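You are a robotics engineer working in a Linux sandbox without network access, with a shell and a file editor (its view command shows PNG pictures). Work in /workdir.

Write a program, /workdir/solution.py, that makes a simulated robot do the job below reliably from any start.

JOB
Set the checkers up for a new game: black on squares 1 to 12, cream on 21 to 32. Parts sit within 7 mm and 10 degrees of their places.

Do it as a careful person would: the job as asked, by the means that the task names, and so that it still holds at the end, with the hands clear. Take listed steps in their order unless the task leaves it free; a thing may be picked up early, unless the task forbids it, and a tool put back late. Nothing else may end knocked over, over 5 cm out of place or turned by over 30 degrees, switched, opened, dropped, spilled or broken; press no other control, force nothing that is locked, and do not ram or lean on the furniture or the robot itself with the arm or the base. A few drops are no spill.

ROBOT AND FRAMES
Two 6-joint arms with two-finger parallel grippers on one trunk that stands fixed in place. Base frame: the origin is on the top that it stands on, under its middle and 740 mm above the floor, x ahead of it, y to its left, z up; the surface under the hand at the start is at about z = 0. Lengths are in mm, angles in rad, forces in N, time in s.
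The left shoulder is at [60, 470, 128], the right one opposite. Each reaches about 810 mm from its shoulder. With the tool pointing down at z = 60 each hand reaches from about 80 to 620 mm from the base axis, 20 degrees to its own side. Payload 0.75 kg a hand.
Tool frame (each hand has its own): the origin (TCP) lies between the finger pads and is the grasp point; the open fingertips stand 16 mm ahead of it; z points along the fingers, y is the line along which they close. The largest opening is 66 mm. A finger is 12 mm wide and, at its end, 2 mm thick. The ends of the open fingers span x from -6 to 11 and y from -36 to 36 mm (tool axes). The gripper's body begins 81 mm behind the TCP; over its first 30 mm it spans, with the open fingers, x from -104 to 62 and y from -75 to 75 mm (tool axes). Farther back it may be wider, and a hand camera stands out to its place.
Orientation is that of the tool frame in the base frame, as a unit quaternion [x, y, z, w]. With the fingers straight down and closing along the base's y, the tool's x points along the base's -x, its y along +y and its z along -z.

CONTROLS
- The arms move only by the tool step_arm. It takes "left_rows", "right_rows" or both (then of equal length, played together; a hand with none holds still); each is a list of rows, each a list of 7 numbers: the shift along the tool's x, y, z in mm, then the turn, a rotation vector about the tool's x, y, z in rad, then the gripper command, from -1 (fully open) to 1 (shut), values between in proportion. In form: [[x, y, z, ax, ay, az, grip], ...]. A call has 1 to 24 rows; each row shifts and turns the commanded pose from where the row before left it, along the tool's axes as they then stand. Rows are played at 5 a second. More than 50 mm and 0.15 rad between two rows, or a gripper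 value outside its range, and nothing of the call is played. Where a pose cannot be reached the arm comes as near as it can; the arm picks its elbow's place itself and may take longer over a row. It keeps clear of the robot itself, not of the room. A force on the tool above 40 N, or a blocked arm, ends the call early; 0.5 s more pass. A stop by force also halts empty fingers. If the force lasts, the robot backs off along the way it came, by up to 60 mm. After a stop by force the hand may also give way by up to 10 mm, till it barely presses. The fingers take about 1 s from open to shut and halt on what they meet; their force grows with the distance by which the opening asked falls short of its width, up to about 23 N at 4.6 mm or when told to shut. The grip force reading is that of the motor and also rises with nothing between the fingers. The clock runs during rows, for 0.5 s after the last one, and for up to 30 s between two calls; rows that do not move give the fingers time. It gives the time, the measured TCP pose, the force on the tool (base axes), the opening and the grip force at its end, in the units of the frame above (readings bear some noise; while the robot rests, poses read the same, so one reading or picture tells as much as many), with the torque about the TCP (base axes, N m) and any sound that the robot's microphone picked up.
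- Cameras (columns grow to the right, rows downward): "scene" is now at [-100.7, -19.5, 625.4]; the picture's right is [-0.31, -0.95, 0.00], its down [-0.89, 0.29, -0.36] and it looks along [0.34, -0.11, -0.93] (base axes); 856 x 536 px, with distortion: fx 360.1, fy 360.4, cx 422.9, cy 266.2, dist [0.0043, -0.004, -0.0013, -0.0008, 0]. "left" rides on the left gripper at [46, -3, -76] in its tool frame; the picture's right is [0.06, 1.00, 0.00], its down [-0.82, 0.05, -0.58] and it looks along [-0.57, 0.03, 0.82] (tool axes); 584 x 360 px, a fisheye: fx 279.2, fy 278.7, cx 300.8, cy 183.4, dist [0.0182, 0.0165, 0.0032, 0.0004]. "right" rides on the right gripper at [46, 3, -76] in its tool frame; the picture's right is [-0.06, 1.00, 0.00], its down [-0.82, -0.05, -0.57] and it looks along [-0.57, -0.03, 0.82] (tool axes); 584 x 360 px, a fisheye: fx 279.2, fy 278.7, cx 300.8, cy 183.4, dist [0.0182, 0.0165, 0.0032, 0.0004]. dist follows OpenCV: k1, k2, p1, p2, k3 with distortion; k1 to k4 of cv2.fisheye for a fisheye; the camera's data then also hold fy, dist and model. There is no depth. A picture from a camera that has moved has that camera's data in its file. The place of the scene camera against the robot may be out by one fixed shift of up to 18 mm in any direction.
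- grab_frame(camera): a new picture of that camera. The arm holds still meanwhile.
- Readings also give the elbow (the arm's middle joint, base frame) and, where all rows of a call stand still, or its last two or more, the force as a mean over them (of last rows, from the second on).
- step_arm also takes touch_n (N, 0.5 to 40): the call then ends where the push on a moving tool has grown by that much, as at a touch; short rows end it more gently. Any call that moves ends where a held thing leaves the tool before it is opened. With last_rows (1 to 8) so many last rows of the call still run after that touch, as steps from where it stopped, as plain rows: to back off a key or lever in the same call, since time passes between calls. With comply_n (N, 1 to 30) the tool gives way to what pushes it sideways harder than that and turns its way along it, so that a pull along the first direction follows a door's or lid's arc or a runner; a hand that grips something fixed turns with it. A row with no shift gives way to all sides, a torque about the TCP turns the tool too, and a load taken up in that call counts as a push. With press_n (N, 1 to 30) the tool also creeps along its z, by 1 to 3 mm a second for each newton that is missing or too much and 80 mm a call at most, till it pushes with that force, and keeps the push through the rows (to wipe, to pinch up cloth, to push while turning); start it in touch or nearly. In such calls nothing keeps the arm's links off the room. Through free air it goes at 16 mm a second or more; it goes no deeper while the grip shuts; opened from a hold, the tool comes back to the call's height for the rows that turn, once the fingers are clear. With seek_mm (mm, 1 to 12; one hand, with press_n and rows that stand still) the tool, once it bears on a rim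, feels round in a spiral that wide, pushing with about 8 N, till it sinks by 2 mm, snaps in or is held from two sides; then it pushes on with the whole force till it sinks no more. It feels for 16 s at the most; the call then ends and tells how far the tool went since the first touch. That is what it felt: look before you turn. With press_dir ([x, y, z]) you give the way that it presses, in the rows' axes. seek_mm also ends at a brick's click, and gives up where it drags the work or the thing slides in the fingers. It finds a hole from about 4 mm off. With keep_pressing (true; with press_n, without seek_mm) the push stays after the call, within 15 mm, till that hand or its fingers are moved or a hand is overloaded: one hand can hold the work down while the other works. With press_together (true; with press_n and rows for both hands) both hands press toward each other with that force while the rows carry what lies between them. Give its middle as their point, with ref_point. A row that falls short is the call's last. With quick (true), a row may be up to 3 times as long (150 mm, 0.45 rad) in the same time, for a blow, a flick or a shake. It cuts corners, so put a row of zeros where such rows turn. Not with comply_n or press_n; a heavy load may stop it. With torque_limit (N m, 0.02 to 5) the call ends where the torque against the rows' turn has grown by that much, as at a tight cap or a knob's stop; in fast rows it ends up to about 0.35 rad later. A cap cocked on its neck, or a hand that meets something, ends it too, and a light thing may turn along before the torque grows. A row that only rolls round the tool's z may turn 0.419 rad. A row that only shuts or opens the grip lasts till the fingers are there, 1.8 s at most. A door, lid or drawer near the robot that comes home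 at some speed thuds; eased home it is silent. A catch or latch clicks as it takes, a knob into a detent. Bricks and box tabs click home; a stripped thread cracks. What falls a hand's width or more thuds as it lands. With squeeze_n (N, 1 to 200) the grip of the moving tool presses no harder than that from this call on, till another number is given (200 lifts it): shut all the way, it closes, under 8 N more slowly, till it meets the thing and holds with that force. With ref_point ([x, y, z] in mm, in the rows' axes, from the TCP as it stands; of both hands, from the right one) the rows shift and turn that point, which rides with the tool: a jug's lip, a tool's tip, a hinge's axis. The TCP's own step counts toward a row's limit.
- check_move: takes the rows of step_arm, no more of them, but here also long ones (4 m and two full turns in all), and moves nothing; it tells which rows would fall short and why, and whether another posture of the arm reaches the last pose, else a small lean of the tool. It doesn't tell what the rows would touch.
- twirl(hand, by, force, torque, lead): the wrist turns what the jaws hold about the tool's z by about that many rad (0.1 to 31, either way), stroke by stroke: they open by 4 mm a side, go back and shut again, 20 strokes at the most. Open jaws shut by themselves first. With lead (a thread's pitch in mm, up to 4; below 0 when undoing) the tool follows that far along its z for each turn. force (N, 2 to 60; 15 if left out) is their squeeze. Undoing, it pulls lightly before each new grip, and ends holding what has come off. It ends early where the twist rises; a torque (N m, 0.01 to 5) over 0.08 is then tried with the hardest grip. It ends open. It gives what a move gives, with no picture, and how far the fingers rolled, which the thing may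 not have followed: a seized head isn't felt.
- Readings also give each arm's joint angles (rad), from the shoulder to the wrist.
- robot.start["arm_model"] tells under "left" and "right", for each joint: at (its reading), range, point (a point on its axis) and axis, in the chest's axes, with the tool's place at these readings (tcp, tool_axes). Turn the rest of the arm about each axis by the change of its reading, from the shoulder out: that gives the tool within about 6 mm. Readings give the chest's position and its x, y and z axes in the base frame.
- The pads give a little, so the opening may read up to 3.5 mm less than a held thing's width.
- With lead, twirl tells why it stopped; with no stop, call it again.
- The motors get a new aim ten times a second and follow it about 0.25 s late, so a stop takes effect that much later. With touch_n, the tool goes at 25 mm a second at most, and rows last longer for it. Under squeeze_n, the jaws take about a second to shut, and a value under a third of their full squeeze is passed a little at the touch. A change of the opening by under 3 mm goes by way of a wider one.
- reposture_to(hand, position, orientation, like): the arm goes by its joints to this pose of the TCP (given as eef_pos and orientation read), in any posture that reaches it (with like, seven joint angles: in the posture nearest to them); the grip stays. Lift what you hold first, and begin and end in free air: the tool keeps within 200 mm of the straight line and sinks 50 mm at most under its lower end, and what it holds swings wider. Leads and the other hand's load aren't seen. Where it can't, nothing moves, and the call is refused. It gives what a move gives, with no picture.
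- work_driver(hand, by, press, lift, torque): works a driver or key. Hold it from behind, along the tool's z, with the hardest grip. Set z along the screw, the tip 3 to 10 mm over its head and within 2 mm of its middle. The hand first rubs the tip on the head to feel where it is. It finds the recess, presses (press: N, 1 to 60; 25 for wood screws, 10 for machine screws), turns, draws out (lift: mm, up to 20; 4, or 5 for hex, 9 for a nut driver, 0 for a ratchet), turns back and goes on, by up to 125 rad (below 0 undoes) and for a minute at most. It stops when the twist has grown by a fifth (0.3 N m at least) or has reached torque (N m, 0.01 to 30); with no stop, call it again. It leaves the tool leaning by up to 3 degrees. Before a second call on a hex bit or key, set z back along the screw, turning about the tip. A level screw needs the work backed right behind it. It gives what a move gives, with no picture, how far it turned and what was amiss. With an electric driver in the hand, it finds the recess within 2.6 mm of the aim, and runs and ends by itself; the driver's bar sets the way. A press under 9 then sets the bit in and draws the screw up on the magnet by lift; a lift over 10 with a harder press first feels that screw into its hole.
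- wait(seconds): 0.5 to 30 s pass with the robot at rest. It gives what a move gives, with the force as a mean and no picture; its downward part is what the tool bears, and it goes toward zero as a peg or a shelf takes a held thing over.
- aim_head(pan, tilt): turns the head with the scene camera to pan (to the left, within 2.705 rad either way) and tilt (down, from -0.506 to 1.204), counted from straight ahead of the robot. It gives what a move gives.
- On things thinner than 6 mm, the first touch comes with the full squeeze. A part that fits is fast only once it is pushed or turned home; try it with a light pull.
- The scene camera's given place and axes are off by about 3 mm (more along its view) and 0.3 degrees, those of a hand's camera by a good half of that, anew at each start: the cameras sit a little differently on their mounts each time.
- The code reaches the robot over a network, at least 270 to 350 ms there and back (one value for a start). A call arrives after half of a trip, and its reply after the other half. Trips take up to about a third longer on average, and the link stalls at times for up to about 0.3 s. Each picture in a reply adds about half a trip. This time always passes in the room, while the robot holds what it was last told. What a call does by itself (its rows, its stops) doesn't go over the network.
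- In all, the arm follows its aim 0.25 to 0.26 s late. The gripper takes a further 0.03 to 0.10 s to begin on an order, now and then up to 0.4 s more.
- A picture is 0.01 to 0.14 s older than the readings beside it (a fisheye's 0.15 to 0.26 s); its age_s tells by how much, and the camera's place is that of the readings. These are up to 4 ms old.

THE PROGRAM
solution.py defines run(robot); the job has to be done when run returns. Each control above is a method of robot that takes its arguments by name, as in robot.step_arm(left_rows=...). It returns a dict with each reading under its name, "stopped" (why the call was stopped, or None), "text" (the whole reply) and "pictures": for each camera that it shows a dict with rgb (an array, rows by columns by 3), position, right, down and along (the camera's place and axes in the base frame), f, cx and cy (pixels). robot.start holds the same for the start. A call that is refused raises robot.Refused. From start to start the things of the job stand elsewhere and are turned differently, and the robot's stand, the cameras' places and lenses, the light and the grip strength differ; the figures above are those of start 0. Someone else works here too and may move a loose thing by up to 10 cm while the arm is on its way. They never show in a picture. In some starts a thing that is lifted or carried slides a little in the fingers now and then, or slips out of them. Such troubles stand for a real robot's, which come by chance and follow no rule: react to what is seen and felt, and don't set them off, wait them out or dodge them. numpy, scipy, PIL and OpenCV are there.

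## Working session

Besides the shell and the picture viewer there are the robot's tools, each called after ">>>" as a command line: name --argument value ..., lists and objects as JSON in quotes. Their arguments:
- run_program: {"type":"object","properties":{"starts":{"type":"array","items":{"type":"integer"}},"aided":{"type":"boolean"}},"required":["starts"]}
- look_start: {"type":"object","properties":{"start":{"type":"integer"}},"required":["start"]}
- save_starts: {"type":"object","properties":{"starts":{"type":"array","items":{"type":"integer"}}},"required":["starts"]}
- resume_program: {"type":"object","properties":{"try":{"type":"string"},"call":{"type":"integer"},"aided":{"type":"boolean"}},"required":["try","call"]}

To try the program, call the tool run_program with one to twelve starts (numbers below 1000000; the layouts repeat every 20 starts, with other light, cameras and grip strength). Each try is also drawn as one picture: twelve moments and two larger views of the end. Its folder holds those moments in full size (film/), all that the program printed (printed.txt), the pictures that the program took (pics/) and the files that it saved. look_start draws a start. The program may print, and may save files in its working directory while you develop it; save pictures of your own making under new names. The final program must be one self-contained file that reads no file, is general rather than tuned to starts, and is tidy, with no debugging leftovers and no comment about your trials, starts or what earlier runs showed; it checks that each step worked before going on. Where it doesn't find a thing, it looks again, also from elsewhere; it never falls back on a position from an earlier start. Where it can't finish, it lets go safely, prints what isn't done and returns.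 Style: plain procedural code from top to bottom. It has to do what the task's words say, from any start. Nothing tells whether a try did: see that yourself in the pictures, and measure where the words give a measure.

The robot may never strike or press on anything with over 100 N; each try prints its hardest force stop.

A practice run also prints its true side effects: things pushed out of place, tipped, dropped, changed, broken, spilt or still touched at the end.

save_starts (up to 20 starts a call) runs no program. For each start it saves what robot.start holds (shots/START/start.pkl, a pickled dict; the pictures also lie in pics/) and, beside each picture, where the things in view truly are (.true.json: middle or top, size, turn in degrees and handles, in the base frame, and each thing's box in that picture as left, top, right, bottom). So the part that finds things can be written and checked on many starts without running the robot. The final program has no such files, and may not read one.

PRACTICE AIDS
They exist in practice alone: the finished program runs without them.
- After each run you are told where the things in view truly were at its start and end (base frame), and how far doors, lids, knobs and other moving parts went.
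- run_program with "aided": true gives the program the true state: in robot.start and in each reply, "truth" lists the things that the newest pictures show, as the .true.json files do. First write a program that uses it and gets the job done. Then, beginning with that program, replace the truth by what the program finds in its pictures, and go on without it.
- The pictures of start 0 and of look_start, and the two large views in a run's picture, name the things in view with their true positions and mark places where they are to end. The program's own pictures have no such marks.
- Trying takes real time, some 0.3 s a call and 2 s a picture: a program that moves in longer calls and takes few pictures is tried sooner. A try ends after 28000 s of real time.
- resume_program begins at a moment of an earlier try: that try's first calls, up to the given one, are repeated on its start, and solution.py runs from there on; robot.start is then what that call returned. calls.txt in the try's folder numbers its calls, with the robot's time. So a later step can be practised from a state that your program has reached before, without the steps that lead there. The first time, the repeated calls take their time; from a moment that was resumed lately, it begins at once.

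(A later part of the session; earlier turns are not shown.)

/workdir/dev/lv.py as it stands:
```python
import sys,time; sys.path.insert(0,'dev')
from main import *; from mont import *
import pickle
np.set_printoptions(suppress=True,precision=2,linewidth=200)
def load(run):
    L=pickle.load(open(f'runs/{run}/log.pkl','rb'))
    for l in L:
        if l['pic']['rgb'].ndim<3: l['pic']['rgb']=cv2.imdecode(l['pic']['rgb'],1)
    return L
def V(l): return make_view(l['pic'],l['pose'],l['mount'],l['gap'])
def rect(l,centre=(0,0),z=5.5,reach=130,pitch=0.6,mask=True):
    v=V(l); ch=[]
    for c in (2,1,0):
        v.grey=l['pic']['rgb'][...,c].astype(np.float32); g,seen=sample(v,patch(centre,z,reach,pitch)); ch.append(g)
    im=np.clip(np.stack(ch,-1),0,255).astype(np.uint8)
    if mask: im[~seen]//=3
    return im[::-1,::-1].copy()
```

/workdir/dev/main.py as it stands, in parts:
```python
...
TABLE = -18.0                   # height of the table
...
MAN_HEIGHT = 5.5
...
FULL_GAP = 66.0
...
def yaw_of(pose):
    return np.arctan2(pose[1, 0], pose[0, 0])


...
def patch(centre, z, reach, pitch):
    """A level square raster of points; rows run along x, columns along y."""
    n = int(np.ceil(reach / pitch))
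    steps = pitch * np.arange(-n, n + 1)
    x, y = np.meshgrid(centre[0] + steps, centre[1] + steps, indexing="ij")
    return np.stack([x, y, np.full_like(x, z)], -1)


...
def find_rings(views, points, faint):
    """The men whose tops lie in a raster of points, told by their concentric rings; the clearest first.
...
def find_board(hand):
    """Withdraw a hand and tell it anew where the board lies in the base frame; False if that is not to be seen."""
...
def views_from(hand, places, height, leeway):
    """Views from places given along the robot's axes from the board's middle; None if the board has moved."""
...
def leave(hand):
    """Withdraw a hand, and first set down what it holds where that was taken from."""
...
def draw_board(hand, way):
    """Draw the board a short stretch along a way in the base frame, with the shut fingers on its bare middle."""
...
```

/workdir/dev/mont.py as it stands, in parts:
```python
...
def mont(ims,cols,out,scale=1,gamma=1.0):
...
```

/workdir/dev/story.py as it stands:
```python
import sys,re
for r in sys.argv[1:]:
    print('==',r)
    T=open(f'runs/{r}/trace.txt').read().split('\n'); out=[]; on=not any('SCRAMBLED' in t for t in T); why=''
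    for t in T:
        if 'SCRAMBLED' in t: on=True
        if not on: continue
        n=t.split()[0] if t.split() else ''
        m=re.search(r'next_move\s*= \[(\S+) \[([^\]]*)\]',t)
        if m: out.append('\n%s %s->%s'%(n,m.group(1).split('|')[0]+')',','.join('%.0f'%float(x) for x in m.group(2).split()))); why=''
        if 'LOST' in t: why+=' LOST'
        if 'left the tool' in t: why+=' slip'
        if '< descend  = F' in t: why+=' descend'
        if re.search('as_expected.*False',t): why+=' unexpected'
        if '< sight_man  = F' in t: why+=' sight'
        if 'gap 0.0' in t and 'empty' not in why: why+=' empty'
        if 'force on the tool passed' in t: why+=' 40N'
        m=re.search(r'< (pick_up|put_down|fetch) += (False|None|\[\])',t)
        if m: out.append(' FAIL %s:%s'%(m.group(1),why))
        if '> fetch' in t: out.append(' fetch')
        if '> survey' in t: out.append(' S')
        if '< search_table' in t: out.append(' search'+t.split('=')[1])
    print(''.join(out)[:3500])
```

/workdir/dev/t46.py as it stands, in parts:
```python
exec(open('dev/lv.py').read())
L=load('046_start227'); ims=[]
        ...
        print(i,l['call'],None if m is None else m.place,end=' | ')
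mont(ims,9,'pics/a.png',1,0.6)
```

```bash
cd /workdir && cat > dev/kick2.py <<'E'
import sys,glob,re,os
import numpy as np
np.set_printoptions(suppress=True,precision=1,linewidth=200)
vec=lambda s:np.array([float(x) for x in s.split()])
R=[]
for d in sorted(sum([glob.glob('runs/'+a+'*') for a in sys.argv[1:]],[])):
    if not os.path.exists(d+'/trace.txt'): continue
    T=open(d+'/trace.txt').read().split('\n'); st=None; prev=None; yaw=0; man=None; col=''; after=None
    for t in T:
        m=re.search(r'choose_yaw.*= (-?[\d.]+)',t)
        if m: yaw=float(m.group(1))
        m=re.search(r'> pick_up +(\w)',t)
        if m: col=m.group(1)
        m=re.search(r'> descend +\[([^\]]*)\]',t)
        if m: man=vec(m.group(1))
        m=re.search(r'drive \[([^\]]*)\] -> at \[([^\]]*)\] tip (-?[\d.]+) lag \[([^\]]*)\] tilt \[([^\]]*)\] gap ([\d.]+) push (-?[\d.]+)',t)
        if m:
            cur=(vec(m.group(2)),float(m.group(3)),vec(m.group(5)),float(m.group(6)),vec(m.group(4)),float(m.group(7)))
            if st and after is None: after=cur
            if prev and not vec(m.group(1)).any() and prev[3]>30 and 15<cur[3]<23 and cur[1]>-3: st=(prev,cur,man,yaw,col); after=None
            prev=cur
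        m=re.search(r'dshift \[([^\]]*)\]',t)
        if m and st:
            p,c,mn,y,cl=st; st=None
            if 'LOST' in t: print('lost',d); continue
            Rm=np.array([[np.cos(y),np.sin(y)],[-np.sin(y),np.cos(y)]])
            k=Rm@vec(m.group(1))[:2]; off=Rm@(mn-p[0])[:2]; mv=Rm@(c[0]-p[0])[:2]
            R.append([*k,*off,*mv,c[0][2]-p[0][2],p[1],c[1],*(Rm@c[2]),c[3],y,cl=='c',*mn[:2],p[4][2],c[5]])
R=np.array(R); names='kx ky offx offy mvx mvy mvz tip0 tip1 tiltx tilty gap yaw cream X Y lagz push'.split()
K=np.hypot(R[:,0],R[:,1])
print(len(R),'rms',np.sqrt((R[:,:2]**2).mean(0)),'mean',R[:,:2].mean(0),'pct',np.percentile(K,[25,50,75,90,97,100]))
for i,n in enumerate(names[2:],2):
    print('%6s mean %.2f sd %.2f  r(kx) %+.2f r(ky) %+.2f r(|k|) %+.2f r(|v|,|k|) %+.2f'%(n,R[:,i].mean(),R[:,i].std(),*[np.corrcoef(R[:,i],np.clip(v,-12,12))[0,1] for v in (R[:,0],R[:,1],K)],np.corrcoef(abs(R[:,i]),np.clip(K,0,12))[0,1]))
print(names); print(R[np.argsort(-K)[:16]])
for lo,hi in ((-3,1),(1,1.5),(1.5,2),(2,2.5),(2.5,3),(3,3.5),(3.5,9)):
    s=(R[:,8]>=lo)&(R[:,8]<hi); print(lo,hi,s.sum(),'median %.1f mean %.1f  >8: %.2f'%(np.median(K[s]),K[s].mean(),(K[s]>8).mean()))
E
python dev/kick2.py 031 032 033 034 035 036 038 039 040 041 042 043 046
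```

```text
lost runs/038_start0
lost runs/042_start56
560 rms [1.9 4.6] mean [-0.2  0.7] pct [ 1.3  2.6  4.5  6.4 11.  41.1]
  offx mean 0.15 sd 0.68  r(kx) +0.07 r(ky) +0.02 r(|k|) +0.01 r(|v|,|k|) +0.00
  offy mean 0.10 sd 0.72  r(kx) -0.06 r(ky) +0.12 r(|k|) +0.01 r(|v|,|k|) -0.03
   mvx mean -0.11 sd 0.60  r(kx) -0.03 r(ky) -0.08 r(|k|) -0.02 r(|v|,|k|) +0.06
   mvy mean -0.32 sd 0.68  r(kx) +0.06 r(ky) +0.36 r(|k|) +0.13 r(|v|,|k|) -0.05
   mvz mean -0.35 sd 0.40  r(kx) +0.03 r(ky) +0.10 r(|k|) +0.01 r(|v|,|k|) +0.01
  tip0 mean 2.35 sd 0.60  r(kx) +0.04 r(ky) +0.01 r(|k|) +0.09 r(|v|,|k|) +0.09
  tip1 mean 2.04 sd 0.71  r(kx) +0.06 r(ky) +0.07 r(|k|) +0.08 r(|v|,|k|) +0.07
 tiltx mean 0.45 sd 0.24  r(kx) +0.04 r(ky) +0.09 r(|k|) +0.12 r(|v|,|k|) +0.11
 tilty mean -0.05 sd 0.33  r(kx) -0.08 r(ky) +0.02 r(|k|) -0.06 r(|v|,|k|) -0.04
   gap mean 20.50 sd 0.19  r(kx) -0.05 r(ky) +0.01 r(|k|) -0.02 r(|v|,|k|) -0.02
   yaw mean -0.19 sd 0.56  r(kx) +0.11 r(ky) -0.03 r(|k|) +0.06 r(|v|,|k|) -0.07
 cream mean 0.38 sd 0.49  r(kx) +0.18 r(ky) +0.04 r(|k|) -0.01 r(|v|,|k|) -0.01
     X mean 3.64 sd 30.74  r(kx) +0.03 r(ky) -0.01 r(|k|) -0.07 r(|v|,|k|) -0.11
     Y mean 5.28 sd 59.44  r(kx) -0.07 r(ky) +0.03 r(|k|) -0.06 r(|v|,|k|) -0.08
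  lagz mean -1.27 sd 1.37  r(kx) +0.03 r(ky) -0.02 r(|k|) -0.03 r(|v|,|k|) -0.02
  push mean 0.49 sd 0.73  r(kx) -0.06 r(ky) -0.05 r(|k|) -0.01 r(|v|,|k|) -0.05
['kx', 'ky', 'offx', 'offy', 'mvx', 'mvy', 'mvz', 'tip0', 'tip1', 'tiltx', 'tilty', 'gap', 'yaw', 'cream', 'X', 'Y', 'lagz', 'push']
[[  0.5  41.1   0.7   1.5   0.2   0.2   0.    2.6   2.6   0.6  -0.1  20.7   0.    1.  -14.1  16.7  -1.    0.8]
 [  5.1  29.5   1.1   0.7  -0.1  -0.2  -0.1   1.9   1.8   0.5   0.1  20.4   0.    1.  -13.9  16.6  -1.7  -0.8]
 [ -6.  -20.4   0.4  -0.6   0.8  -1.5  -1.2   2.6   1.4   0.6  -0.4  20.5   0.    0.   13.   41.2  -2.4   1.1]
 [ 10.3  16.6  -0.2  -0.2   0.1   0.6   0.    2.7   2.7   0.5   0.2  20.6   0.    0.  -41.4 -67.5  -0.6   0. ]
 [  6.2  18.1   0.6  -0.1  -1.4  -0.3  -0.6   2.3   1.7   0.4  -0.2  20.3   0.    0.   12.9 -13.8  -1.6   0.4]
 [  3.7  18.3   0.4  -0.8  -0.3   0.4  -0.6   2.9   2.4   1.1   0.   20.4   0.    1.  -14.1  16.7  -3.1   1. ]
 [  4.7  15.9   0.1   0.2   0.8   0.   -0.3   2.9   2.7   0.6  -0.2  20.7   0.    0.   12.9  41.2  -0.9   0.9]
 [  6.1  15.3   0.4  -0.1  -0.3  -0.2  -0.6   2.6   2.1   0.5  -0.5  20.3   0.    0.   12.8  41.2  -1.    0.5]
 [  4.6 -15.4   0.1  -0.5  -0.4  -1.1  -0.3   2.8   2.4   0.6  -0.2  20.3   0.    0.   12.7 -14.1  -0.8  -0.2]
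 [  3.2  14.8   0.4  -0.7   0.6   0.2   0.5   3.2   3.6   0.5  -0.4  20.2   0.    1.  -14.1  16.7  -3.5  -0.1]
 [ -5.7 -13.   -0.1   0.1  -0.7  -0.3  -0.3   2.9   2.6   0.    0.3  20.4   0.    0.   16.  -66.7  -2.6  -0.3]
 [  4.4  12.6   0.    0.6  -0.1  -0.1  -0.2   2.7   2.5   0.8  -0.1  20.3   0.    0.  -41.8 -67.4  -3.3  -0.6]
 [  2.6  13.   -0.9   0.   -0.5   0.2  -0.7   2.7   2.1   0.5  -0.3  20.7   0.    1.  -13.9  16.8  -2.6   0.3]
 [ -5.8 -10.9  -0.1   0.    0.3  -0.4   0.4   2.6   3.    0.8  -0.1  20.6   0.    0.  -41.6 -67.5  -1.1   1.7]
 [  3.4  11.6   1.1  -0.3   0.5   0.1   0.    1.9   1.9   0.5   0.1  20.5   0.    0.  -41.8 -67.3   0.1  -0.2]
 [ -1.  -11.9  -0.2  -0.7  -0.4  -1.3  -1.    3.    2.    0.7  -0.4  20.6   0.    1.  -13.9  16.8  -0.8   0.4]]
-3 1 47 median 2.1 mean 2.5  >8: 0.00
1 1.5 64 median 2.5 mean 3.4  >8: 0.06
1.5 2 113 median 2.4 mean 3.3  >8: 0.05
2 2.5 158 median 3.0 mean 3.5  >8: 0.06
2.5 3 139 median 2.9 mean 3.8  >8: 0.06
3 3.5 32 median 2.3 mean 3.3  >8: 0.09
3.5 9 7 median 1.8 mean 3.7  >8: 0.14
```

```bash
cd /workdir && cat > dev/exp18.py <<'E'

_set_up=set_up
def set_up(hand,helper):
    r=_set_up(hand,helper); leave(hand); find_board(hand)
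    for d in ([0,-1,0],[0,1,0],[1,0,0],[-1,0,0],[1,1,0],[-1,-1,0]):
        b0=hand.board; n=len(TXT); hand.asked_gap=FULL_GAP
        views_from(hand,[(-100,0)],200,60)
        draw_board(hand,np.array(d,float))
        pushes=[float(t.split('push')[1].split()[0]) for t in TXT[n:] if ' drive ' in t]
        find_board(hand)
        print(d,'moved',(hand.board-b0)[:2,3],'turn %.1f'%np.degrees(yaw_of(hand.board)-yaw_of(b0)),'max push',max(pushes))
    return _set_up(hand,helper)
E
cat dev/main.py dev/debug.py dev/exp18.py > solution.py; cat dev/exp5.py; cat dev/scramble.py | head -40
```

```text
_set_up=set_up
def set_up(hand,helper):
    men=survey(hand)
    rng=np.random.default_rng(int(abs(hand.shift[0])*1000))
    for n in (21,19):
        man=nearest(men,square_centre(n,hand.facing),8)
        spot=np.array([rng.uniform(-50,50),rng.uniform(-50,50),0])
        tip_out(hand,man,men,spot,-rng.uniform(1.45,1.65))
        men=survey(hand)
    say('SCRAMBLED')
    return _set_up(hand,helper)

def tip_out(hand,man,men,spot,roll,height=85):
    if not pick_up(hand,man,men):
        set_gap(hand,WORK_GAP); lift_off(hand); hand.held=None; return False
    travel(hand,spot,height+15)
    g=aim_for(hand,[*spot[:2],height],0.0); g[:3,:3]=g[:3,:3]@Rotation.from_rotvec([roll,0,0]).as_matrix()
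    if not within_reach(hand,g): say('no reach')
    drive(hand,g); set_gap(hand,FULL_GAP); hand.held=None
    g=g.copy(); g[:3,3]-=45*g[:3,2]; drive(hand,g)
    drive(hand,aim_for(hand,[*spot[:2],110],0.0))
    return True
```

>>> run_program --starts '[227,222,221]'

```text
start 227: the program ran to its end; ended at 717 s after 521 calls; force stops 0; side effects: none; picture: runs/047_start227/film.png
truly, at the start (base frame, mm): checker middle [351.0, -312.0, 21.0], turned 4.0 degrees; checker middle [351.0, -256.0, 21.0], turned -68.0 degrees; checker middle [352.0, -201.0, 21.0], turned -33.0 degrees; checker middle [351.0, -145.0, 21.0], turned -170.0 degrees; checker middle [323.0, -228.0, 21.0], turned -28.0 degrees; checker middle [323.0, -173.0, 21.0], turned 18.0 degrees; checker middle [324.0, -118.0, 21.0], turned 91.0 degrees; checker middle [156.0, -284.0, 21.0], turned 104.0 degrees; checker middle [157.0, -228.0, 21.0], turned -132.0 degrees; checker middle [158.0, -173.0, 21.0], turned -86.0 degrees; checker middle [158.0, -118.0, 21.0], turned -5.0 degrees; checker middle [184.0, -312.0, 21.0], turned -61.0 degrees; checker middle [184.0, -201.0, 21.0], turned -107.0 degrees; checker middle [212.0, -228.0, 21.0], turned -17.0 degrees; checker middle [214.0, -118.0, 21.0], turned -79.0 degrees; checker middle [270.0, -284.0, 21.0], turned -128.0 degrees
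truly, at the end (base frame, mm): checker middle [360.0, -295.0, 21.0], turned 1.0 degrees; checker middle [363.0, -239.0, 21.0], turned -71.0 degrees; checker middle [367.0, -184.0, 21.0], turned -36.0 degrees; checker middle [369.0, -129.0, 21.0], turned -173.0 degrees; checker middle [337.0, -210.0, 21.0], turned -31.0 degrees; checker middle [340.0, -155.0, 21.0], turned 15.0 degrees; checker middle [343.0, -100.0, 21.0], turned 88.0 degrees; checker middle [167.0, -257.0, 21.0], turned 101.0 degrees; checker middle [172.0, -202.0, 21.0], turned -135.0 degrees; checker middle [175.0, -146.0, 21.0], turned -89.0 degrees; checker middle [178.0, -91.0, 21.0], turned -8.0 degrees; checker middle [193.0, -286.0, 21.0], turned -64.0 degrees; checker middle [199.0, -175.0, 21.0], turned -110.0 degrees; checker middle [226.0, -204.0, 21.0], turned -20.0 degrees; checker middle [234.0, -94.0, 21.0], turned -82.0 degrees; checker middle [307.0, -294.0, 21.0], turned -41.0 degrees
[0, -1, 0] moved [  0.1 -11.5] turn 0.2 max push 11.6
[0, 1, 0] moved [ 5.2 18.5] turn -0.6 max push 12.0
[1, 0, 0] moved [17.4  2.2] turn 0.1 max push 12.1
[-1, 0, 0] moved [-12.1   1.9] turn -0.4 max push 14.5
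[1, 1, 0] moved [12.3 15.1] turn -0.4 max push 11.5
[-1, -1, 0] moved [-8.  -8.3] turn 0.2 max push 13.6
The checkers are set up.
calls 521 surveys 4 picks 9 fails 0 cpu 57

start 222: the program ran to its end; ended at 804 s after 568 calls; force stops 0; side effects: none; picture: runs/047_start222/film.png
truly, at the start (base frame, mm): checker middle [401.0, -262.0, 21.0], turned 4.0 degrees; checker middle [401.0, -206.0, 21.0], turned -68.0 degrees; checker middle [401.0, -151.0, 21.0], turned -33.0 degrees; checker middle [401.0, -96.0, 21.0], turned -170.0 degrees; checker middle [373.0, -179.0, 21.0], turned -28.0 degrees; checker middle [373.0, -123.0, 21.0], turned 18.0 degrees; checker middle [374.0, -68.0, 21.0], turned 91.0 degrees; checker middle [206.0, -234.0, 21.0], turned 104.0 degrees; checker middle [207.0, -179.0, 21.0], turned -132.0 degrees; checker middle [208.0, -123.0, 21.0], turned -86.0 degrees; checker middle [208.0, -68.0, 21.0], turned -5.0 degrees; checker middle [234.0, -262.0, 21.0], turned -61.0 degrees; checker middle [234.0, -151.0, 21.0], turned -107.0 degrees; checker middle [262.0, -179.0, 21.0], turned -17.0 degrees; checker middle [264.0, -68.0, 21.0], turned -79.0 degrees; checker middle [320.0, -234.0, 21.0], turned -128.0 degrees
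truly, at the end (base frame, mm): checker middle [412.0, -239.0, 21.0], turned 1.0 degrees; checker middle [415.0, -184.0, 21.0], turned -71.0 degrees; checker middle [419.0, -129.0, 21.0], turned -36.0 degrees; checker middle [422.0, -73.0, 21.0], turned -174.0 degrees; checker middle [390.0, -155.0, 21.0], turned -31.0 degrees; checker middle [393.0, -99.0, 21.0], turned 14.0 degrees; checker middle [397.0, -44.0, 21.0], turned 88.0 degrees; checker middle [219.0, -200.0, 21.0], turned 100.0 degrees; checker middle [224.0, -144.0, 21.0], turned -135.0 degrees; checker middle [228.0, -89.0, 21.0], turned -89.0 degrees; checker middle [231.0, -34.0, 21.0], turned -9.0 degrees; checker middle [245.0, -229.0, 21.0], turned -65.0 degrees; checker middle [252.0, -118.0, 21.0], turned -110.0 degrees; checker middle [279.0, -148.0, 21.0], turned -20.0 degrees; checker middle [287.0, -37.0, 21.0], turned -83.0 degrees; checker middle [356.0, -236.0, 21.0], turned -41.0 degrees
[0, -1, 0] moved [  0.1 -12. ] turn 0.3 max push 9.6
[0, 1, 0] moved [ 4.7 13.6] turn -0.3 max push 8.0
[1, 0, 0] moved [13.5  3.4] turn 0.1 max push 9.4
[-1, 0, 0] moved [-13.2   0.3] turn -0.1 max push 8.1
[1, 1, 0] moved [11.4 13.3] turn -0.3 max push 10.8
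[-1, -1, 0] moved [-8.4 -8.2] turn 0.1 max push 8.3
The checkers are set up.
calls 568 surveys 5 picks 10 fails 1 cpu 66

start 221: the program ran to its end; ended at 871 s after 639 calls; force stops 0; side effects: none; picture: runs/047_start221/film.png
truly, at the start (base frame, mm): checker middle [351.0, -262.0, 21.0], turned 4.0 degrees; checker middle [351.0, -206.0, 21.0], turned -68.0 degrees; checker middle [351.0, -151.0, 21.0], turned -33.0 degrees; checker middle [351.0, -95.0, 21.0], turned -170.0 degrees; checker middle [323.0, -179.0, 21.0], turned -28.0 degrees; checker middle [323.0, -123.0, 21.0], turned 18.0 degrees; checker middle [324.0, -68.0, 21.0], turned 91.0 degrees; checker middle [156.0, -234.0, 21.0], turned 104.0 degrees; checker middle [157.0, -179.0, 21.0], turned -132.0 degrees; checker middle [158.0, -123.0, 21.0], turned -86.0 degrees; checker middle [158.0, -68.0, 21.0], turned -5.0 degrees; checker middle [184.0, -262.0, 21.0], turned -61.0 degrees; checker middle [184.0, -151.0, 21.0], turned -107.0 degrees; checker middle [212.0, -179.0, 21.0], turned -17.0 degrees; checker middle [214.0, -68.0, 21.0], turned -79.0 degrees; checker middle [270.0, -234.0, 21.0], turned -128.0 degrees
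truly, at the end (base frame, mm): checker middle [356.0, -242.0, 21.0], turned 2.0 degrees; checker middle [358.0, -186.0, 21.0], turned -70.0 degrees; checker middle [360.0, -131.0, 21.0], turned -35.0 degrees; checker middle [362.0, -76.0, 21.0], turned -172.0 degrees; checker middle [331.0, -158.0, 21.0], turned -30.0 degrees; checker middle [333.0, -102.0, 21.0], turned 16.0 degrees; checker middle [335.0, -47.0, 21.0], turned 89.0 degrees; checker middle [162.0, -207.0, 21.0], turned 102.0 degrees; checker middle [165.0, -152.0, 21.0], turned -134.0 degrees; checker middle [168.0, -97.0, 21.0], turned -88.0 degrees; checker middle [169.0, -41.0, 21.0], turned -7.0 degrees; checker middle [189.0, -236.0, 21.0], turned -63.0 degrees; checker middle [192.0, -125.0, 21.0], turned -109.0 degrees; checker middle [220.0, -154.0, 21.0], turned -19.0 degrees; checker middle [225.0, -43.0, 21.0], turned -81.0 degrees; checker middle [301.0, -242.0, 21.0], turned -39.0 degrees
[0, -1, 0] moved [  1.3 -10.1] turn 0.2 max push 9.7
[0, 1, 0] moved [ 2.5 17.9] turn -0.6 max push 11.0
[1, 0, 0] moved [14.   3.3] turn -0.2 max push 9.0
[-1, 0, 0] moved [-14.3   3. ] turn -0.1 max push 11.9
[1, 1, 0] moved [13.6 15.8] turn -0.8 max push 10.4
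[-1, -1, 0] moved [-7.9 -7.4] turn 0.3 max push 10.7
The checkers are set up.
calls 639 surveys 6 picks 11 fails 2 cpu 77
```

```bash
cd /workdir && python dev/verify.py 047; python dev/story.py 047_start222 | cut -c1-220 | grep -B1 -A2 FAIL; python dev/story.py 047_start221 | cut -c1-220 | grep -B1 -A2 FAIL; cat dev/main.py dev/debug.py dev/scramble.py dev/exp5.py > solution.py
```

```text
047_start221 views 8 men 24 wrong [] max from print 3.2, from lattice 3.0 min face 0.26 board moved 24 mm -1.9 deg surveys 12
047_start222 views 8 men 24 wrong [] max from print 3.4, from lattice 4.1 min face 0.30 board moved 33 mm -3.5 deg surveys 11
047_start227 views 8 men 24 wrong [] max from print 3.9, from lattice 2.2 min face 0.28 board moved 26 mm -3.0 deg surveys 10
94 b(15.9,-66.6,0)->42,-96,0
124 b(15.2,99.8,0)->42,71,0 FAIL pick_up: slip S
174 c(-11.6,72.1,0)->-69,71,0
174 c(-11.6,72.1,0)->-69,71,0
48 X(68.9,-77.4,0)->50,-170,-18
48 X(68.9,-77.4,0)->50,-170,-18 FAIL pick_up: empty S
95 c(-14.0,16.7,0)->-42,43,0
95 c(-14.0,16.7,0)->-42,43,0
--
440 X(13.4,-75.4,0)->-0,-170,-18
440 X(13.4,-75.4,0)->-0,-170,-18 FAIL pick_up: S S
```

>>> run_program --starts '[11,56,234,237]'

```text
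start 11: the program ran to its end; ended at 810 s after 660 calls; force stops 0; side effects: none; picture: runs/048_start11/film.png
truly, at the start (base frame, mm): checker middle [351.0, -262.0, 21.0], turned 4.0 degrees; checker middle [351.0, -206.0, 21.0], turned -68.0 degrees; checker middle [352.0, -151.0, 21.0], turned -33.0 degrees; checker middle [351.0, -95.0, 21.0], turned -170.0 degrees; checker middle [323.0, -178.0, 21.0], turned -28.0 degrees; checker middle [323.0, -123.0, 21.0], turned 18.0 degrees; checker middle [324.0, -68.0, 21.0], turned 91.0 degrees; checker middle [156.0, -234.0, 21.0], turned 104.0 degrees; checker middle [157.0, -178.0, 21.0], turned -132.0 degrees; checker middle [158.0, -123.0, 21.0], turned -86.0 degrees; checker middle [158.0, -68.0, 21.0], turned -5.0 degrees; checker middle [184.0, -262.0, 21.0], turned -61.0 degrees; checker middle [184.0, -151.0, 21.0], turned -107.0 degrees; checker middle [212.0, -178.0, 21.0], turned -17.0 degrees; checker middle [214.0, -68.0, 21.0], turned -79.0 degrees; checker middle [270.0, -234.0, 21.0], turned -128.0 degrees
truly, at the end (base frame, mm): checker middle [351.0, -255.0, 21.0], turned 3.0 degrees; checker middle [352.0, -199.0, 21.0], turned -69.0 degrees; checker middle [353.0, -144.0, 21.0], turned -34.0 degrees; checker middle [354.0, -88.0, 21.0], turned -171.0 degrees; checker middle [325.0, -171.0, 21.0], turned -29.0 degrees; checker middle [326.0, -116.0, 21.0], turned 17.0 degrees; checker middle [327.0, -60.0, 21.0], turned 90.0 degrees; checker middle [157.0, -224.0, 21.0], turned 103.0 degrees; checker middle [159.0, -168.0, 21.0], turned -133.0 degrees; checker middle [160.0, -113.0, 21.0], turned -87.0 degrees; checker middle [161.0, -57.0, 21.0],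 turned -6.0 degrees; checker middle [184.0, -252.0, 21.0], turned -62.0 degrees; checker middle [186.0, -142.0, 21.0], turned -109.0 degrees; checker middle [213.0, -170.0, 21.0], turned -18.0 degrees; checker middle [217.0, -58.0, 21.0], turned -80.0 degrees; checker middle [295.0, -254.0, 21.0], turned -39.0 degrees
The checkers are set up.
calls 660 surveys 8 picks 13 fails 0 cpu 84

start 56: the program ran to its end; ended at 796 s after 590 calls; force stops 0; side effects: none; picture: runs/048_start56/film.png
truly, at the start (base frame, mm): checker middle [451.0, -262.0, 21.0], turned 4.0 degrees; checker middle [451.0, -206.0, 21.0], turned -68.0 degrees; checker middle [451.0, -151.0, 21.0], turned -33.0 degrees; checker middle [451.0, -96.0, 21.0], turned -170.0 degrees; checker middle [423.0, -179.0, 21.0], turned -28.0 degrees; checker middle [423.0, -123.0, 21.0], turned 18.0 degrees; checker middle [424.0, -68.0, 21.0], turned 91.0 degrees; checker middle [256.0, -234.0, 21.0], turned 104.0 degrees; checker middle [257.0, -179.0, 21.0], turned -132.0 degrees; checker middle [258.0, -123.0, 21.0], turned -86.0 degrees; checker middle [258.0, -68.0, 21.0], turned -5.0 degrees; checker middle [284.0, -262.0, 21.0], turned -61.0 degrees; checker middle [284.0, -151.0, 21.0], turned -107.0 degrees; checker middle [312.0, -179.0, 21.0], turned -17.0 degrees; checker middle [314.0, -68.0, 21.0], turned -79.0 degrees; checker middle [370.0, -234.0, 21.0], turned -128.0 degrees
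truly, at the end (base frame, mm): checker middle [447.0, -269.0, 21.0], turned 4.0 degrees; checker middle [447.0, -213.0, 21.0], turned -68.0 degrees; checker middle [448.0, -158.0, 21.0], turned -33.0 degrees; checker middle [448.0, -102.0, 21.0], turned -171.0 degrees; checker middle [420.0, -185.0, 21.0], turned -28.0 degrees; checker middle [420.0, -130.0, 21.0], turned 17.0 degrees; checker middle [421.0, -74.0, 21.0], turned 91.0 degrees; checker middle [252.0, -239.0, 21.0], turned 103.0 degrees; checker middle [254.0, -184.0, 21.0], turned -132.0 degrees; checker middle [255.0, -128.0, 21.0], turned -86.0 degrees; checker middle [255.0, -73.0, 21.0], turned -6.0 degrees; checker middle [279.0, -267.0, 21.0], turned -62.0 degrees; checker middle [280.0, -156.0, 21.0], turned -107.0 degrees; checker middle [309.0, -184.0, 21.0], turned -17.0 degrees; checker middle [311.0, -74.0, 21.0], turned -80.0 degrees; checker middle [391.0, -271.0, 21.0], turned -39.0 degrees
Not done: square 26 lacks its cream man.
calls 590 surveys 8 picks 11 fails 1 cpu 80

start 234: the program ran to its end; ended at 712 s after 567 calls; force stops 0; side effects: none; picture: runs/048_start234/film.png
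truly, at the start (base frame, mm): checker middle [351.0, -262.0, 21.0], turned 4.0 degrees; checker middle [351.0, -206.0, 21.0], turned -68.0 degrees; checker middle [351.0, -151.0, 21.0], turned -33.0 degrees; checker middle [351.0, -95.0, 21.0], turned -170.0 degrees; checker middle [323.0, -179.0, 21.0], turned -28.0 degrees; checker middle [323.0, -123.0, 21.0], turned 18.0 degrees; checker middle [324.0, -68.0, 21.0], turned 91.0 degrees; checker middle [156.0, -234.0, 21.0], turned 104.0 degrees; checker middle [157.0, -179.0, 21.0], turned -132.0 degrees; checker middle [158.0, -123.0, 21.0], turned -86.0 degrees; checker middle [158.0, -68.0, 21.0], turned -5.0 degrees; checker middle [184.0, -262.0, 21.0], turned -61.0 degrees; checker middle [184.0, -151.0, 21.0], turned -107.0 degrees; checker middle [212.0, -179.0, 21.0], turned -17.0 degrees; checker middle [214.0, -68.0, 21.0], turned -79.0 degrees; checker middle [270.0, -234.0, 21.0], turned -128.0 degrees
truly, at the end (base frame, mm): checker middle [347.0, -267.0, 21.0], turned 4.0 degrees; checker middle [347.0, -211.0, 21.0], turned -68.0 degrees; checker middle [349.0, -156.0, 21.0], turned -33.0 degrees; checker middle [349.0, -101.0, 21.0], turned -171.0 degrees; checker middle [320.0, -183.0, 21.0], turned -28.0 degrees; checker middle [321.0, -128.0, 21.0], turned 17.0 degrees; checker middle [322.0, -73.0, 21.0], turned 91.0 degrees; checker middle [153.0, -237.0, 21.0], turned 103.0 degrees; checker middle [155.0, -181.0, 21.0], turned -132.0 degrees; checker middle [156.0, -126.0, 21.0], turned -86.0 degrees; checker middle [156.0, -71.0, 21.0], turned -6.0 degrees; checker middle [180.0, -265.0, 21.0], turned -62.0 degrees; checker middle [181.0, -154.0, 21.0], turned -107.0 degrees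; checker middle [209.0, -182.0, 21.0], turned -17.0 degrees; checker middle [212.0, -71.0, 21.0], turned -80.0 degrees; checker middle [292.0, -268.0, 21.0], turned -65.0 degrees
The checkers are set up.
calls 567 surveys 7 picks 13 fails 1 cpu 67

start 237: the program ran to its end; ended at 1231 s after 961 calls; force stops 0; side effects: cream on the floor; picture: runs/048_start237/film.png
truly, at the start (base frame, mm): checker middle [351.0, -262.0, 21.0], turned 4.0 degrees; checker middle [351.0, -206.0, 21.0], turned -68.0 degrees; checker middle [351.0, -151.0, 21.0], turned -33.0 degrees; checker middle [351.0, -95.0, 21.0], turned -170.0 degrees; checker middle [323.0, -179.0, 21.0], turned -28.0 degrees; checker middle [323.0, -123.0, 21.0], turned 18.0 degrees; checker middle [324.0, -68.0, 21.0], turned 91.0 degrees; checker middle [156.0, -234.0, 21.0], turned 104.0 degrees; checker middle [157.0, -179.0, 21.0], turned -132.0 degrees; checker middle [158.0, -123.0, 21.0], turned -86.0 degrees; checker middle [158.0, -68.0, 21.0], turned -5.0 degrees; checker middle [184.0, -262.0, 21.0], turned -61.0 degrees; checker middle [184.0, -151.0, 21.0], turned -107.0 degrees; checker middle [212.0, -179.0, 21.0], turned -17.0 degrees; checker middle [214.0, -68.0, 21.0], turned -79.0 degrees; checker middle [270.0, -234.0, 21.0], turned -128.0 degrees
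truly, at the end (base frame, mm): checker middle [337.0, -299.0, 21.0], turned 5.0 degrees; checker middle [336.0, -244.0, 21.0], turned -67.0 degrees; checker middle [336.0, -188.0, 21.0], turned -32.0 degrees; checker middle [335.0, -133.0, 21.0], turned -169.0 degrees; checker middle [308.0, -217.0, 21.0], turned -27.0 degrees; checker middle [307.0, -161.0, 21.0], turned 19.0 degrees; checker middle [307.0, -106.0, 21.0], turned 92.0 degrees; checker middle [142.0, -275.0, 21.0], turned 105.0 degrees; checker middle [142.0, -219.0, 21.0], turned -131.0 degrees; checker middle [142.0, -164.0, 21.0], turned -85.0 degrees; checker middle [141.0, -109.0, 21.0], turned -4.0 degrees; checker middle [170.0, -302.0, 21.0], turned -60.0 degrees; checker middle [168.0, -191.0, 21.0], turned -106.0 degrees; checker middle [197.0, -218.0, 21.0], turned -16.0 degrees; checker middle [197.0, -108.0, 21.0], turned -78.0 degrees; checker middle [281.0, -301.0, 21.0], turned -37.0 degrees
Not done: square 28 lacks its cream man.
calls 961 surveys 12 picks 13 fails 1 cpu 151
```

```bash
cd /workdir && python dev/story.py 048_start56 | cut -c1-200 | uniq; grep -nE "search_table|find_men \[ *0\. +0\. -18|SCRAMBLED|fetch" runs/048_start56/trace.txt | cut -c1-220; python dev/story.py 048_start237 | cut -c1-200 | uniq; grep -nE "> search_table|find_men \[ *0\. +0\. -18|SCRAMBLED|fetch" runs/048_start237/trace.txt | cut -c1-220
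```

```text
== 048_start56
 S
167 X(39.6,66.5,0)->50,170,-18
167 X(39.6,66.5,0)->50,170,-18 FAIL put_down: S
213 X(39.6,66.5,0)->0,170,-18
230 X(69.5,-73.1,0)->50,-170,-18 S
260 b(8.6,19.3,0)->42,15,0
288 b(15.8,-66.8,0)->42,-96,0
316 b(15.3,99.7,0)->42,71,0
344 c(-11.6,72.1,0)->-42,43,0
374 b(12.8,-13.7,0)->69,-68,0
406 c(42.7,-38.7,0)->-42,-68,0
438 b(12.8,41.0,0)->42,-40,0
468 c(-155.8,80.0,-18)->-69,71,0 S
498 c(-152.4,90.8,-18)->-69,71,0
498 c(-152.4,90.8,-18)->-69,71,0 S search [c(-97.5,-66.3,0|0.79,0.54) c(-41.2,-69.4,0|0.79,0.49) c(-95.7,44.5,0|0.78,0.46) c(-70.0,-93.7,0|0.78,0.47) c(-70.0,16.9,0|0.76,0.44) c(-41.6,41.5,0|0.75,0.46
26: 35   find_men [  0.   0. -18.] = [b(-16.7,226.1,-18|0.66,0.42) c(112.6,-138.8,-18|0.46,0.50)]
88: 84   find_men [  0.   0. -18.] = [b(-16.8,225.3,-18|0.63,0.38) c(112.5,-139.5,-18|0.44,0.38)]
158:138   find_men [  0.   0. -18.] = [b(-19.9,220.4,-18|0.57,0.33) c(112.5,-143.3,-18|0.49,0.40)]
161:138 SCRAMBLED
188:167   find_men [  0.   0. -18.] = [c(112.4,-142.6,-18|0.57,0.55) b(-19.9,220.3,-18|0.53,0.17)]
249:213   find_men [  0.   0. -18.] = [b(-19.8,220.3,-18|0.55,0.22) c(112.1,-142.8,-18|0.53,0.51)]
309:260   find_men [  0.   0. -18.] = [b(0.0,171.7,-18|0.78,0.13) b(-19.8,220.9,-18|0.65,0.43) c(111.8,-142.8,-18|0.50,0.25) c(-155.8,80.0,-18|0.39,0.25)]
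749:498   find_men [  0.   0. -18.] = [b(4.9,182.6,-18|0.78,0.12) b(-15.2,232.2,-18|0.66,0.40) c(-152.4,90.8,-18|0.59,0.38)]
849:562   find_men [  0.   0. -18.] = [b(4.9,182.7,-18|0.78,0.13) b(-15.3,232.3,-18|0.67,0.39)]
854:562 > search_table 
872:587 < search_table  = [c(-97.5,-66.3,0|0.79,0.54) c(-41.2,-69.4,0|0.79,0.49) c(-95.7,44.5,0|0.78,0.46) c(-70.0,-93.7,0|0.78,0.47) c(-70.0,16.9,0|0.76,0.44) c(-41.6,41.5,0|0.75,0.46) b(40.6,-96.2,0|0.74,0.53) c(-96.0,
== 048_start237
 S
164 X(7.2,7.9,0)->0,170,-18
195 b(12.8,40.9,0)->42,15,0
226 b(15.8,-66.8,0)->42,-96,0
257 b(15.3,99.9,0)->42,71,0
288 b(42.7,76.5,0)->42,71,0
319 c(-11.5,72.1,0)->-42,43,0
350 b(12.9,-13.9,0)->69,-68,0
380 c(42.7,-38.7,0)->-42,-68,0
411 c(30.7,-188.3,-18)->-69,-40,0 S
441 c(45.4,-158.0,-18)->-69,-40,0
474 b(9.6,200.0,-18)->42,-40,0 S
504 b(9.8,200.0,-18)->42,-40,0
504 b(9.8,200.0,-18)->42,-40,0 FAIL pick_up: S
548 b(73.3,219.7,-18)->42,-40,0
548 b(73.3,219.7,-18)->42,-40,0 S search [c(-95.8,44.6,0|0.79,0.52) c(-97.5,-66.3,0|0.78,0.54) c(-70.0,-93.7,0|0.77,0.50) c(-41.8,-68.3,0|0.77,0.52) c(-41.0,42.5,0|0.77,0.50) c(-96.0,99.9,0|0.76,0.46)
640 c(37.7,312.1,-18)->-69,71,0 fetch FAIL fetch: S search [c(-97.5,-66.3,0|0.80,0.54) c(-95.8,44.5,0|0.79,0.48) c(-70.0,-93.7,0|0.78,0.49) c(-41.1,42.6,0|0.77,0.48) c(-70.0,16.9,0|0.76,0.47) c(-41.8,
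719 c(37.5,311.8,-18)->-69,71,0 fetch FAIL fetch: S search [c(-97.5,-66.3,0|0.79,0.54) c(-95.8,44.6,0|0.79,0.48) c(-70.0,-93.8,0|0.78,0.50) c(-96.3,-11.0,0|0.78,0.47) c(-41.8,-68.3,0|0.77,0.51) c(-41.
800 c(37.6,311.7,-18)->-69,71,0 fetch FAIL fetch: S search [c(-95.8,44.6,0|0.79,0.51) c(-70.0,-93.7,0|0.77,0.49) c(-41.8,-68.3,0|0.77,0.51) c(-97.5,-66.4,0|0.77,0.47) c(-96.3,-10.9,0|0.77,0.50) c(-96.
879 c(37.8,311.5,-18)->-69,70,0 fetch FAIL fetch: S search [c(-97.5,-66.3,0|0.79,0.53) c(-95.7,44.5,0|0.78,0.49) c(-96.0,99.8,0|0.78,0.49) c(-69.9,-
26: 35   find_men [  0.   0. -18.] = [c(32.9,-196.3,-18|0.78,0.60) b(54.4,181.5,-18|0.62,0.29) c(16.7,259.3,-18|0.34,0.11)]
93: 86   find_men [  0.   0. -18.] = [c(31.2,-190.5,-18|0.77,0.55) b(63.1,186.5,-18|0.66,0.32)]
156:135   find_men [  0.   0. -18.] = [c(30.8,-188.1,-18|0.78,0.57) b(63.6,188.6,-18|0.64,0.30)]
159:135 SCRAMBLED
186:164   find_men [  0.   0. -18.] = [c(30.7,-188.3,-18|0.78,0.56) b(63.6,188.9,-18|0.65,0.32)]
691:441   find_men [  0.   0. -18.] = [c(45.4,-158.0,-18|0.80,0.59) b(9.6,200.0,-18|0.66,0.03) b(73.5,219.4,-18|0.59,0.23)]
790:504   find_men [  0.   0. -18.] = [b(9.8,200.0,-18|0.67,0.09) b(73.1,219.6,-18|0.60,0.18)]
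852:548   find_men [  0.   0. -18.] = [b(9.5,200.0,-18|0.63,0.03) b(73.3,219.7,-18|0.60,0.26)]
955:612   find_men [  0.   0. -18.] = [b(9.9,200.5,-18|0.66,0.04)]
960:612 > search_table 
981:640 > fetch   c(37.7,312.1,-18|0.53,0.22)
1001:660 < fetch  = False
1027:691   find_men [  0.   0. -18.] = [b(9.5,200.1,-18|0.67,0.00)]
1032:691 > search_table 
1053:719 > fetch   c(37.5,311.8,-18|0.50,0.18)
1073:739 < fetch  = False
1104:772   find_men [  0.   0. -18.] = [b(9.6,200.2,-18|0.64,0.01)]
1109:772 > search_table 
1130:800 > fetch   c(37.6,311.7,-18|0.48,0.15)
1150:820 < fetch  = False
1176:851   find_men [  0.   0. -18.] = [b(9.6,199.8,-18|0.66,-0.01)]
1181:851 > search_table 
1202:879 > fetch   c(37.8,311.5,-18|0.49,0.14)
1222:899 < fetch  = False
1248:930   find_men [  0.   0. -18.] = [b(9.6,200.2,-18|0.64,-0.00)]
1253:930 > search_table 
```

View /workdir/runs/048_start56/film.png

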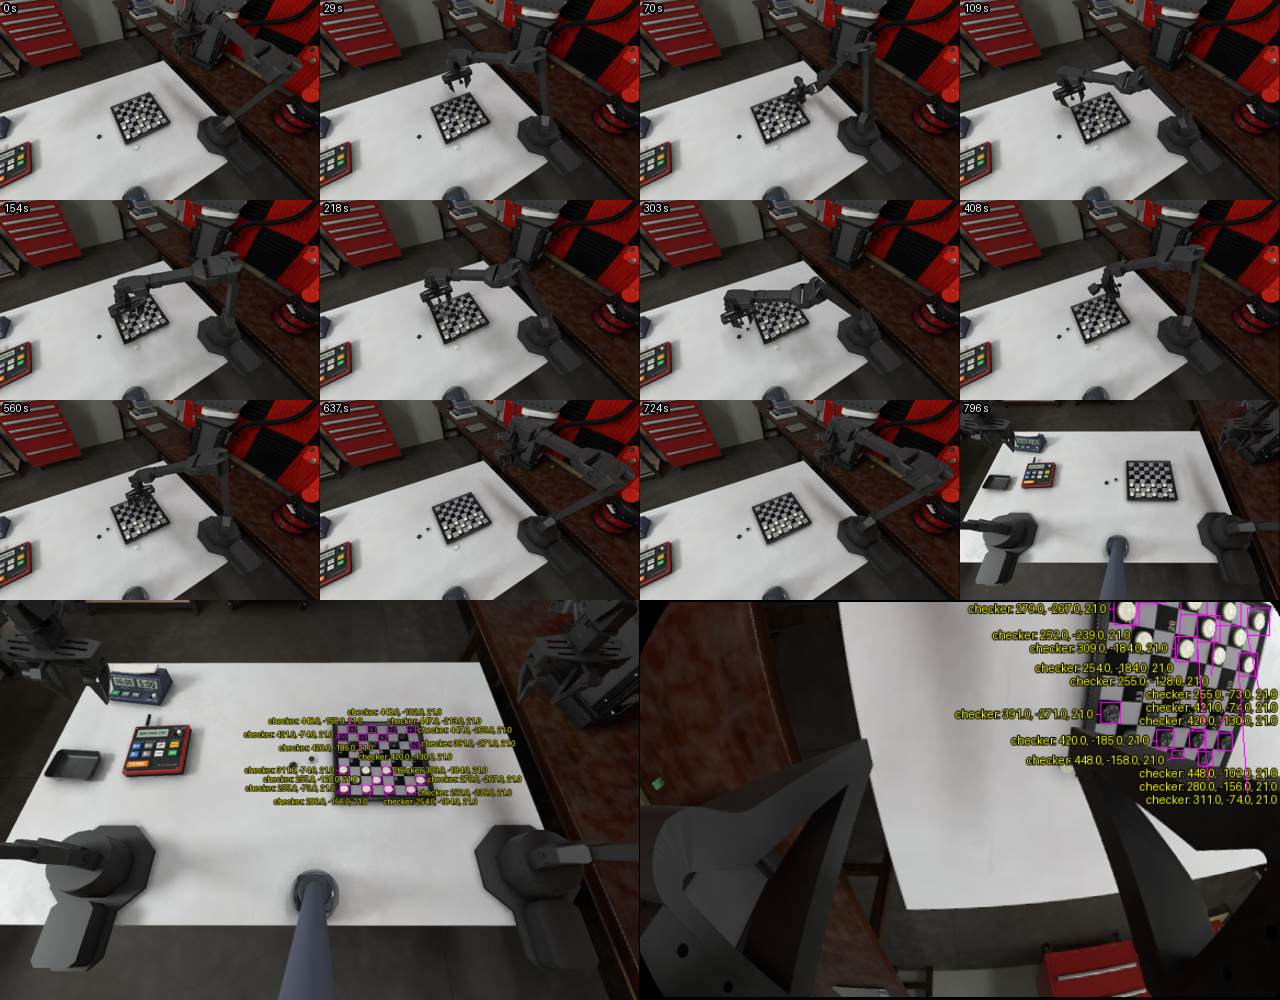

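```bash
cd /workdir && sed -n 854,872p runs/048_start56/trace.txt | cut -c1-170; cat > dev/t47.py <<'E'
exec(open('dev/lv.py').read())
L=load('048_start56'); ims=[]
for i,l in enumerate(L):
    if l['call']>=535:
        v=V(l); pts=patch((115,-135),TABLE+MAN_HEIGHT,40,0.8)
        m=find_rings([v],pts,0.03)
        im=rect(l,(115,-135),TABLE+MAN_HEIGHT,40,0.3); cv2.putText(im,'%d c%d'%(i,l['call']),(3,14),0,0.45,(0,255,255),1); ims.append(im)
        print(i,l['call'],l['pose'][:3,3],[(x.colour,x.place,round(x.strength,2),round(x.face,2)) for x in m])
mont(ims,6,'pics/a.png',1,0.9)
E
python dev/t47.py
```

```text
562 > search_table 
564   drive [-24.  199.7  14.4] -> at [-102.2  142.7  100.6] tip 100.4 lag [-1.1 -1.6  0.6] tilt [-0.2 -0.3] gap 66.2 push -1.2 
565   look #126  n 156 at [-102.7  142.5  102.4] tip 102.0 dshift [-0.6  0.2  1.5] twist [1.7 1.  1.2]
567   drive [110.6  -0.2  -1.5] -> at [ 10.2 145.6 100.2] tip 100.1 lag [1.3 0.6 0.2] tilt [-0.5 -0.2] gap 66.2 push -3.0 
568   look #127  n 189 at [ 12.1 145.2  98.4] tip 98.1 dshift [ 1.9 -0.2 -1.8] twist [1.5 0.9 1.3]
569   !! check right hand would fall short: row 2 (row 2: the arm is stretched; short by 49.0 mm and 0.0 rad; no clear posture reaches the last pose from here; it does wi
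571   !! short ['right hand out of reach, approached as far as the arm can: row 6 (row 6: the arm is stretched; short by 6.0 mm and 0.0 rad)']
571   drive [138.1 -84.8   1.8] -> at [143.8  65.7 101.8] tip 101.7 lag [0. 0. 0.] tilt [-0.5 -0.1] gap 66.2 push 0.0 STOPPED
573   drive [   5.7 -124.7   -1.8] -> at [150.  -61.   84.7] tip 84.4 lag [ -0.4  -2.  -15.3] tilt [-1.4 -0.5] gap 66.2 push 0.9 
574   look #128  n 9 at [150.  -61.2  85.1] tip 84.7 dshift [0. 0. 0.] twist [1.5 0.9 1.3]
576   drive [-40. -85.   0.] -> at [ 110.2 -144.8   89.3] tip 89.2 lag [ -0.8  -0.6 -10.7] tilt [-1.  -0.1] gap 66.2 push 0.6 
577   look #129  n 58 at [ 110.6 -145.7   90.8] tip 90.6 dshift [ 0.7 -0.7  1.4] twist [ 1.4 -0.4  1. ]
579   drive [-100.7    0.7   -1.4] -> at [  12.1 -148.6   92.7] tip 92.6 lag [ 1.  -3.7 -7.3] tilt [-0.4 -0.2] gap 66.2 push 0.7 
580   look #130  n 150 at [  12.1 -148.2   90.4] tip 90.1 dshift [ 0.2  0.6 -2.3] twist [ 1.9 -0.3  1. ]
582   drive [-110.2   -0.6    2.3] -> at [ -97.9 -148.1   94. ] tip 93.7 lag [ 1.  -2.3 -6. ] tilt [0.1 0.4] gap 66.2 push -0.7 
583   look #131  n 141 at [ -99.7 -147.9   94.7] tip 94.6 dshift [-1.5  0.5  0.6] twist [1.8 0.  0.9]
584   drive [0.  0.  1.5] -> at [-101.3 -148.    95.1] tip 95.1 lag [-0.8 -2.7 -7. ] tilt [-0.3 -0. ] gap 66.2 push -2.7 
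585   drive [  80.2 -108.7  115. ] -> at [ -22.3 -254.   211.8] tip 210.4 lag [-2.7 -0.6 -5.3] tilt [0.2 2.3] gap 66.2 push -4.1 
587 < search_table  = [c(-97.5,-66.3,0|0.79,0.54) c(-41.2,-69.4,0|0.79,0.49) c(-95.7,44.5,0|0.78,0.46) c(-70.0,-93.7,0|0.78,0.47) c(-70.0,16.9,0|0.76,0.44) c(-41.6,41.5,0
117 538 [-141.32    2.28  291.47] []
118 541 [-113.27   56.01  176.91] []
119 544 [-59.72  55.57 173.81] []
120 547 [ -8.08  53.93 173.33] []
121 550 [ 47.97  54.86 174.17] [('black', array([ 101.78, -109.23,  -18.  ]), np.float64(0.51), np.float64(0.38))]
122 553 [ 50.24 -50.   166.71] [('black', array([101.87, -99.09, -18.  ]), np.float64(0.58), np.float64(0.49))]
123 556 [ -3.19 -51.51 173.44] [('black', array([108.18, -99.88, -18.  ]), np.float64(0.36), np.float64(0.18))]
124 559 [-57.74 -52.63 173.32] []
125 562 [-113.71  -51.63  172.9 ] []
126 565 [-141.28  145.55  192.59] []
127 568 [-27.18 148.52 188.28] []
128 574 [112.27 -57.87 175.62] [('black', array([ 115.32, -132.12,  -18.  ]), np.float64(0.41), np.float64(0.28))]
129 577 [  70.21 -142.69  180.23] [('cream', array([ 117.8, -133. ,  -18. ]), np.float64(0.51), np.float64(0.46))]
130 580 [ -26.87 -146.23  180.45] [('cream', array([ 116.51, -132.27,  -18.  ]), np.float64(0.38), np.float64(0.29))]
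131 583 [-139.35 -146.06  184.47] [('cream', array([ 116.  , -132.96,  -18.  ]), np.float64(0.38), np.float64(0.15))]
```

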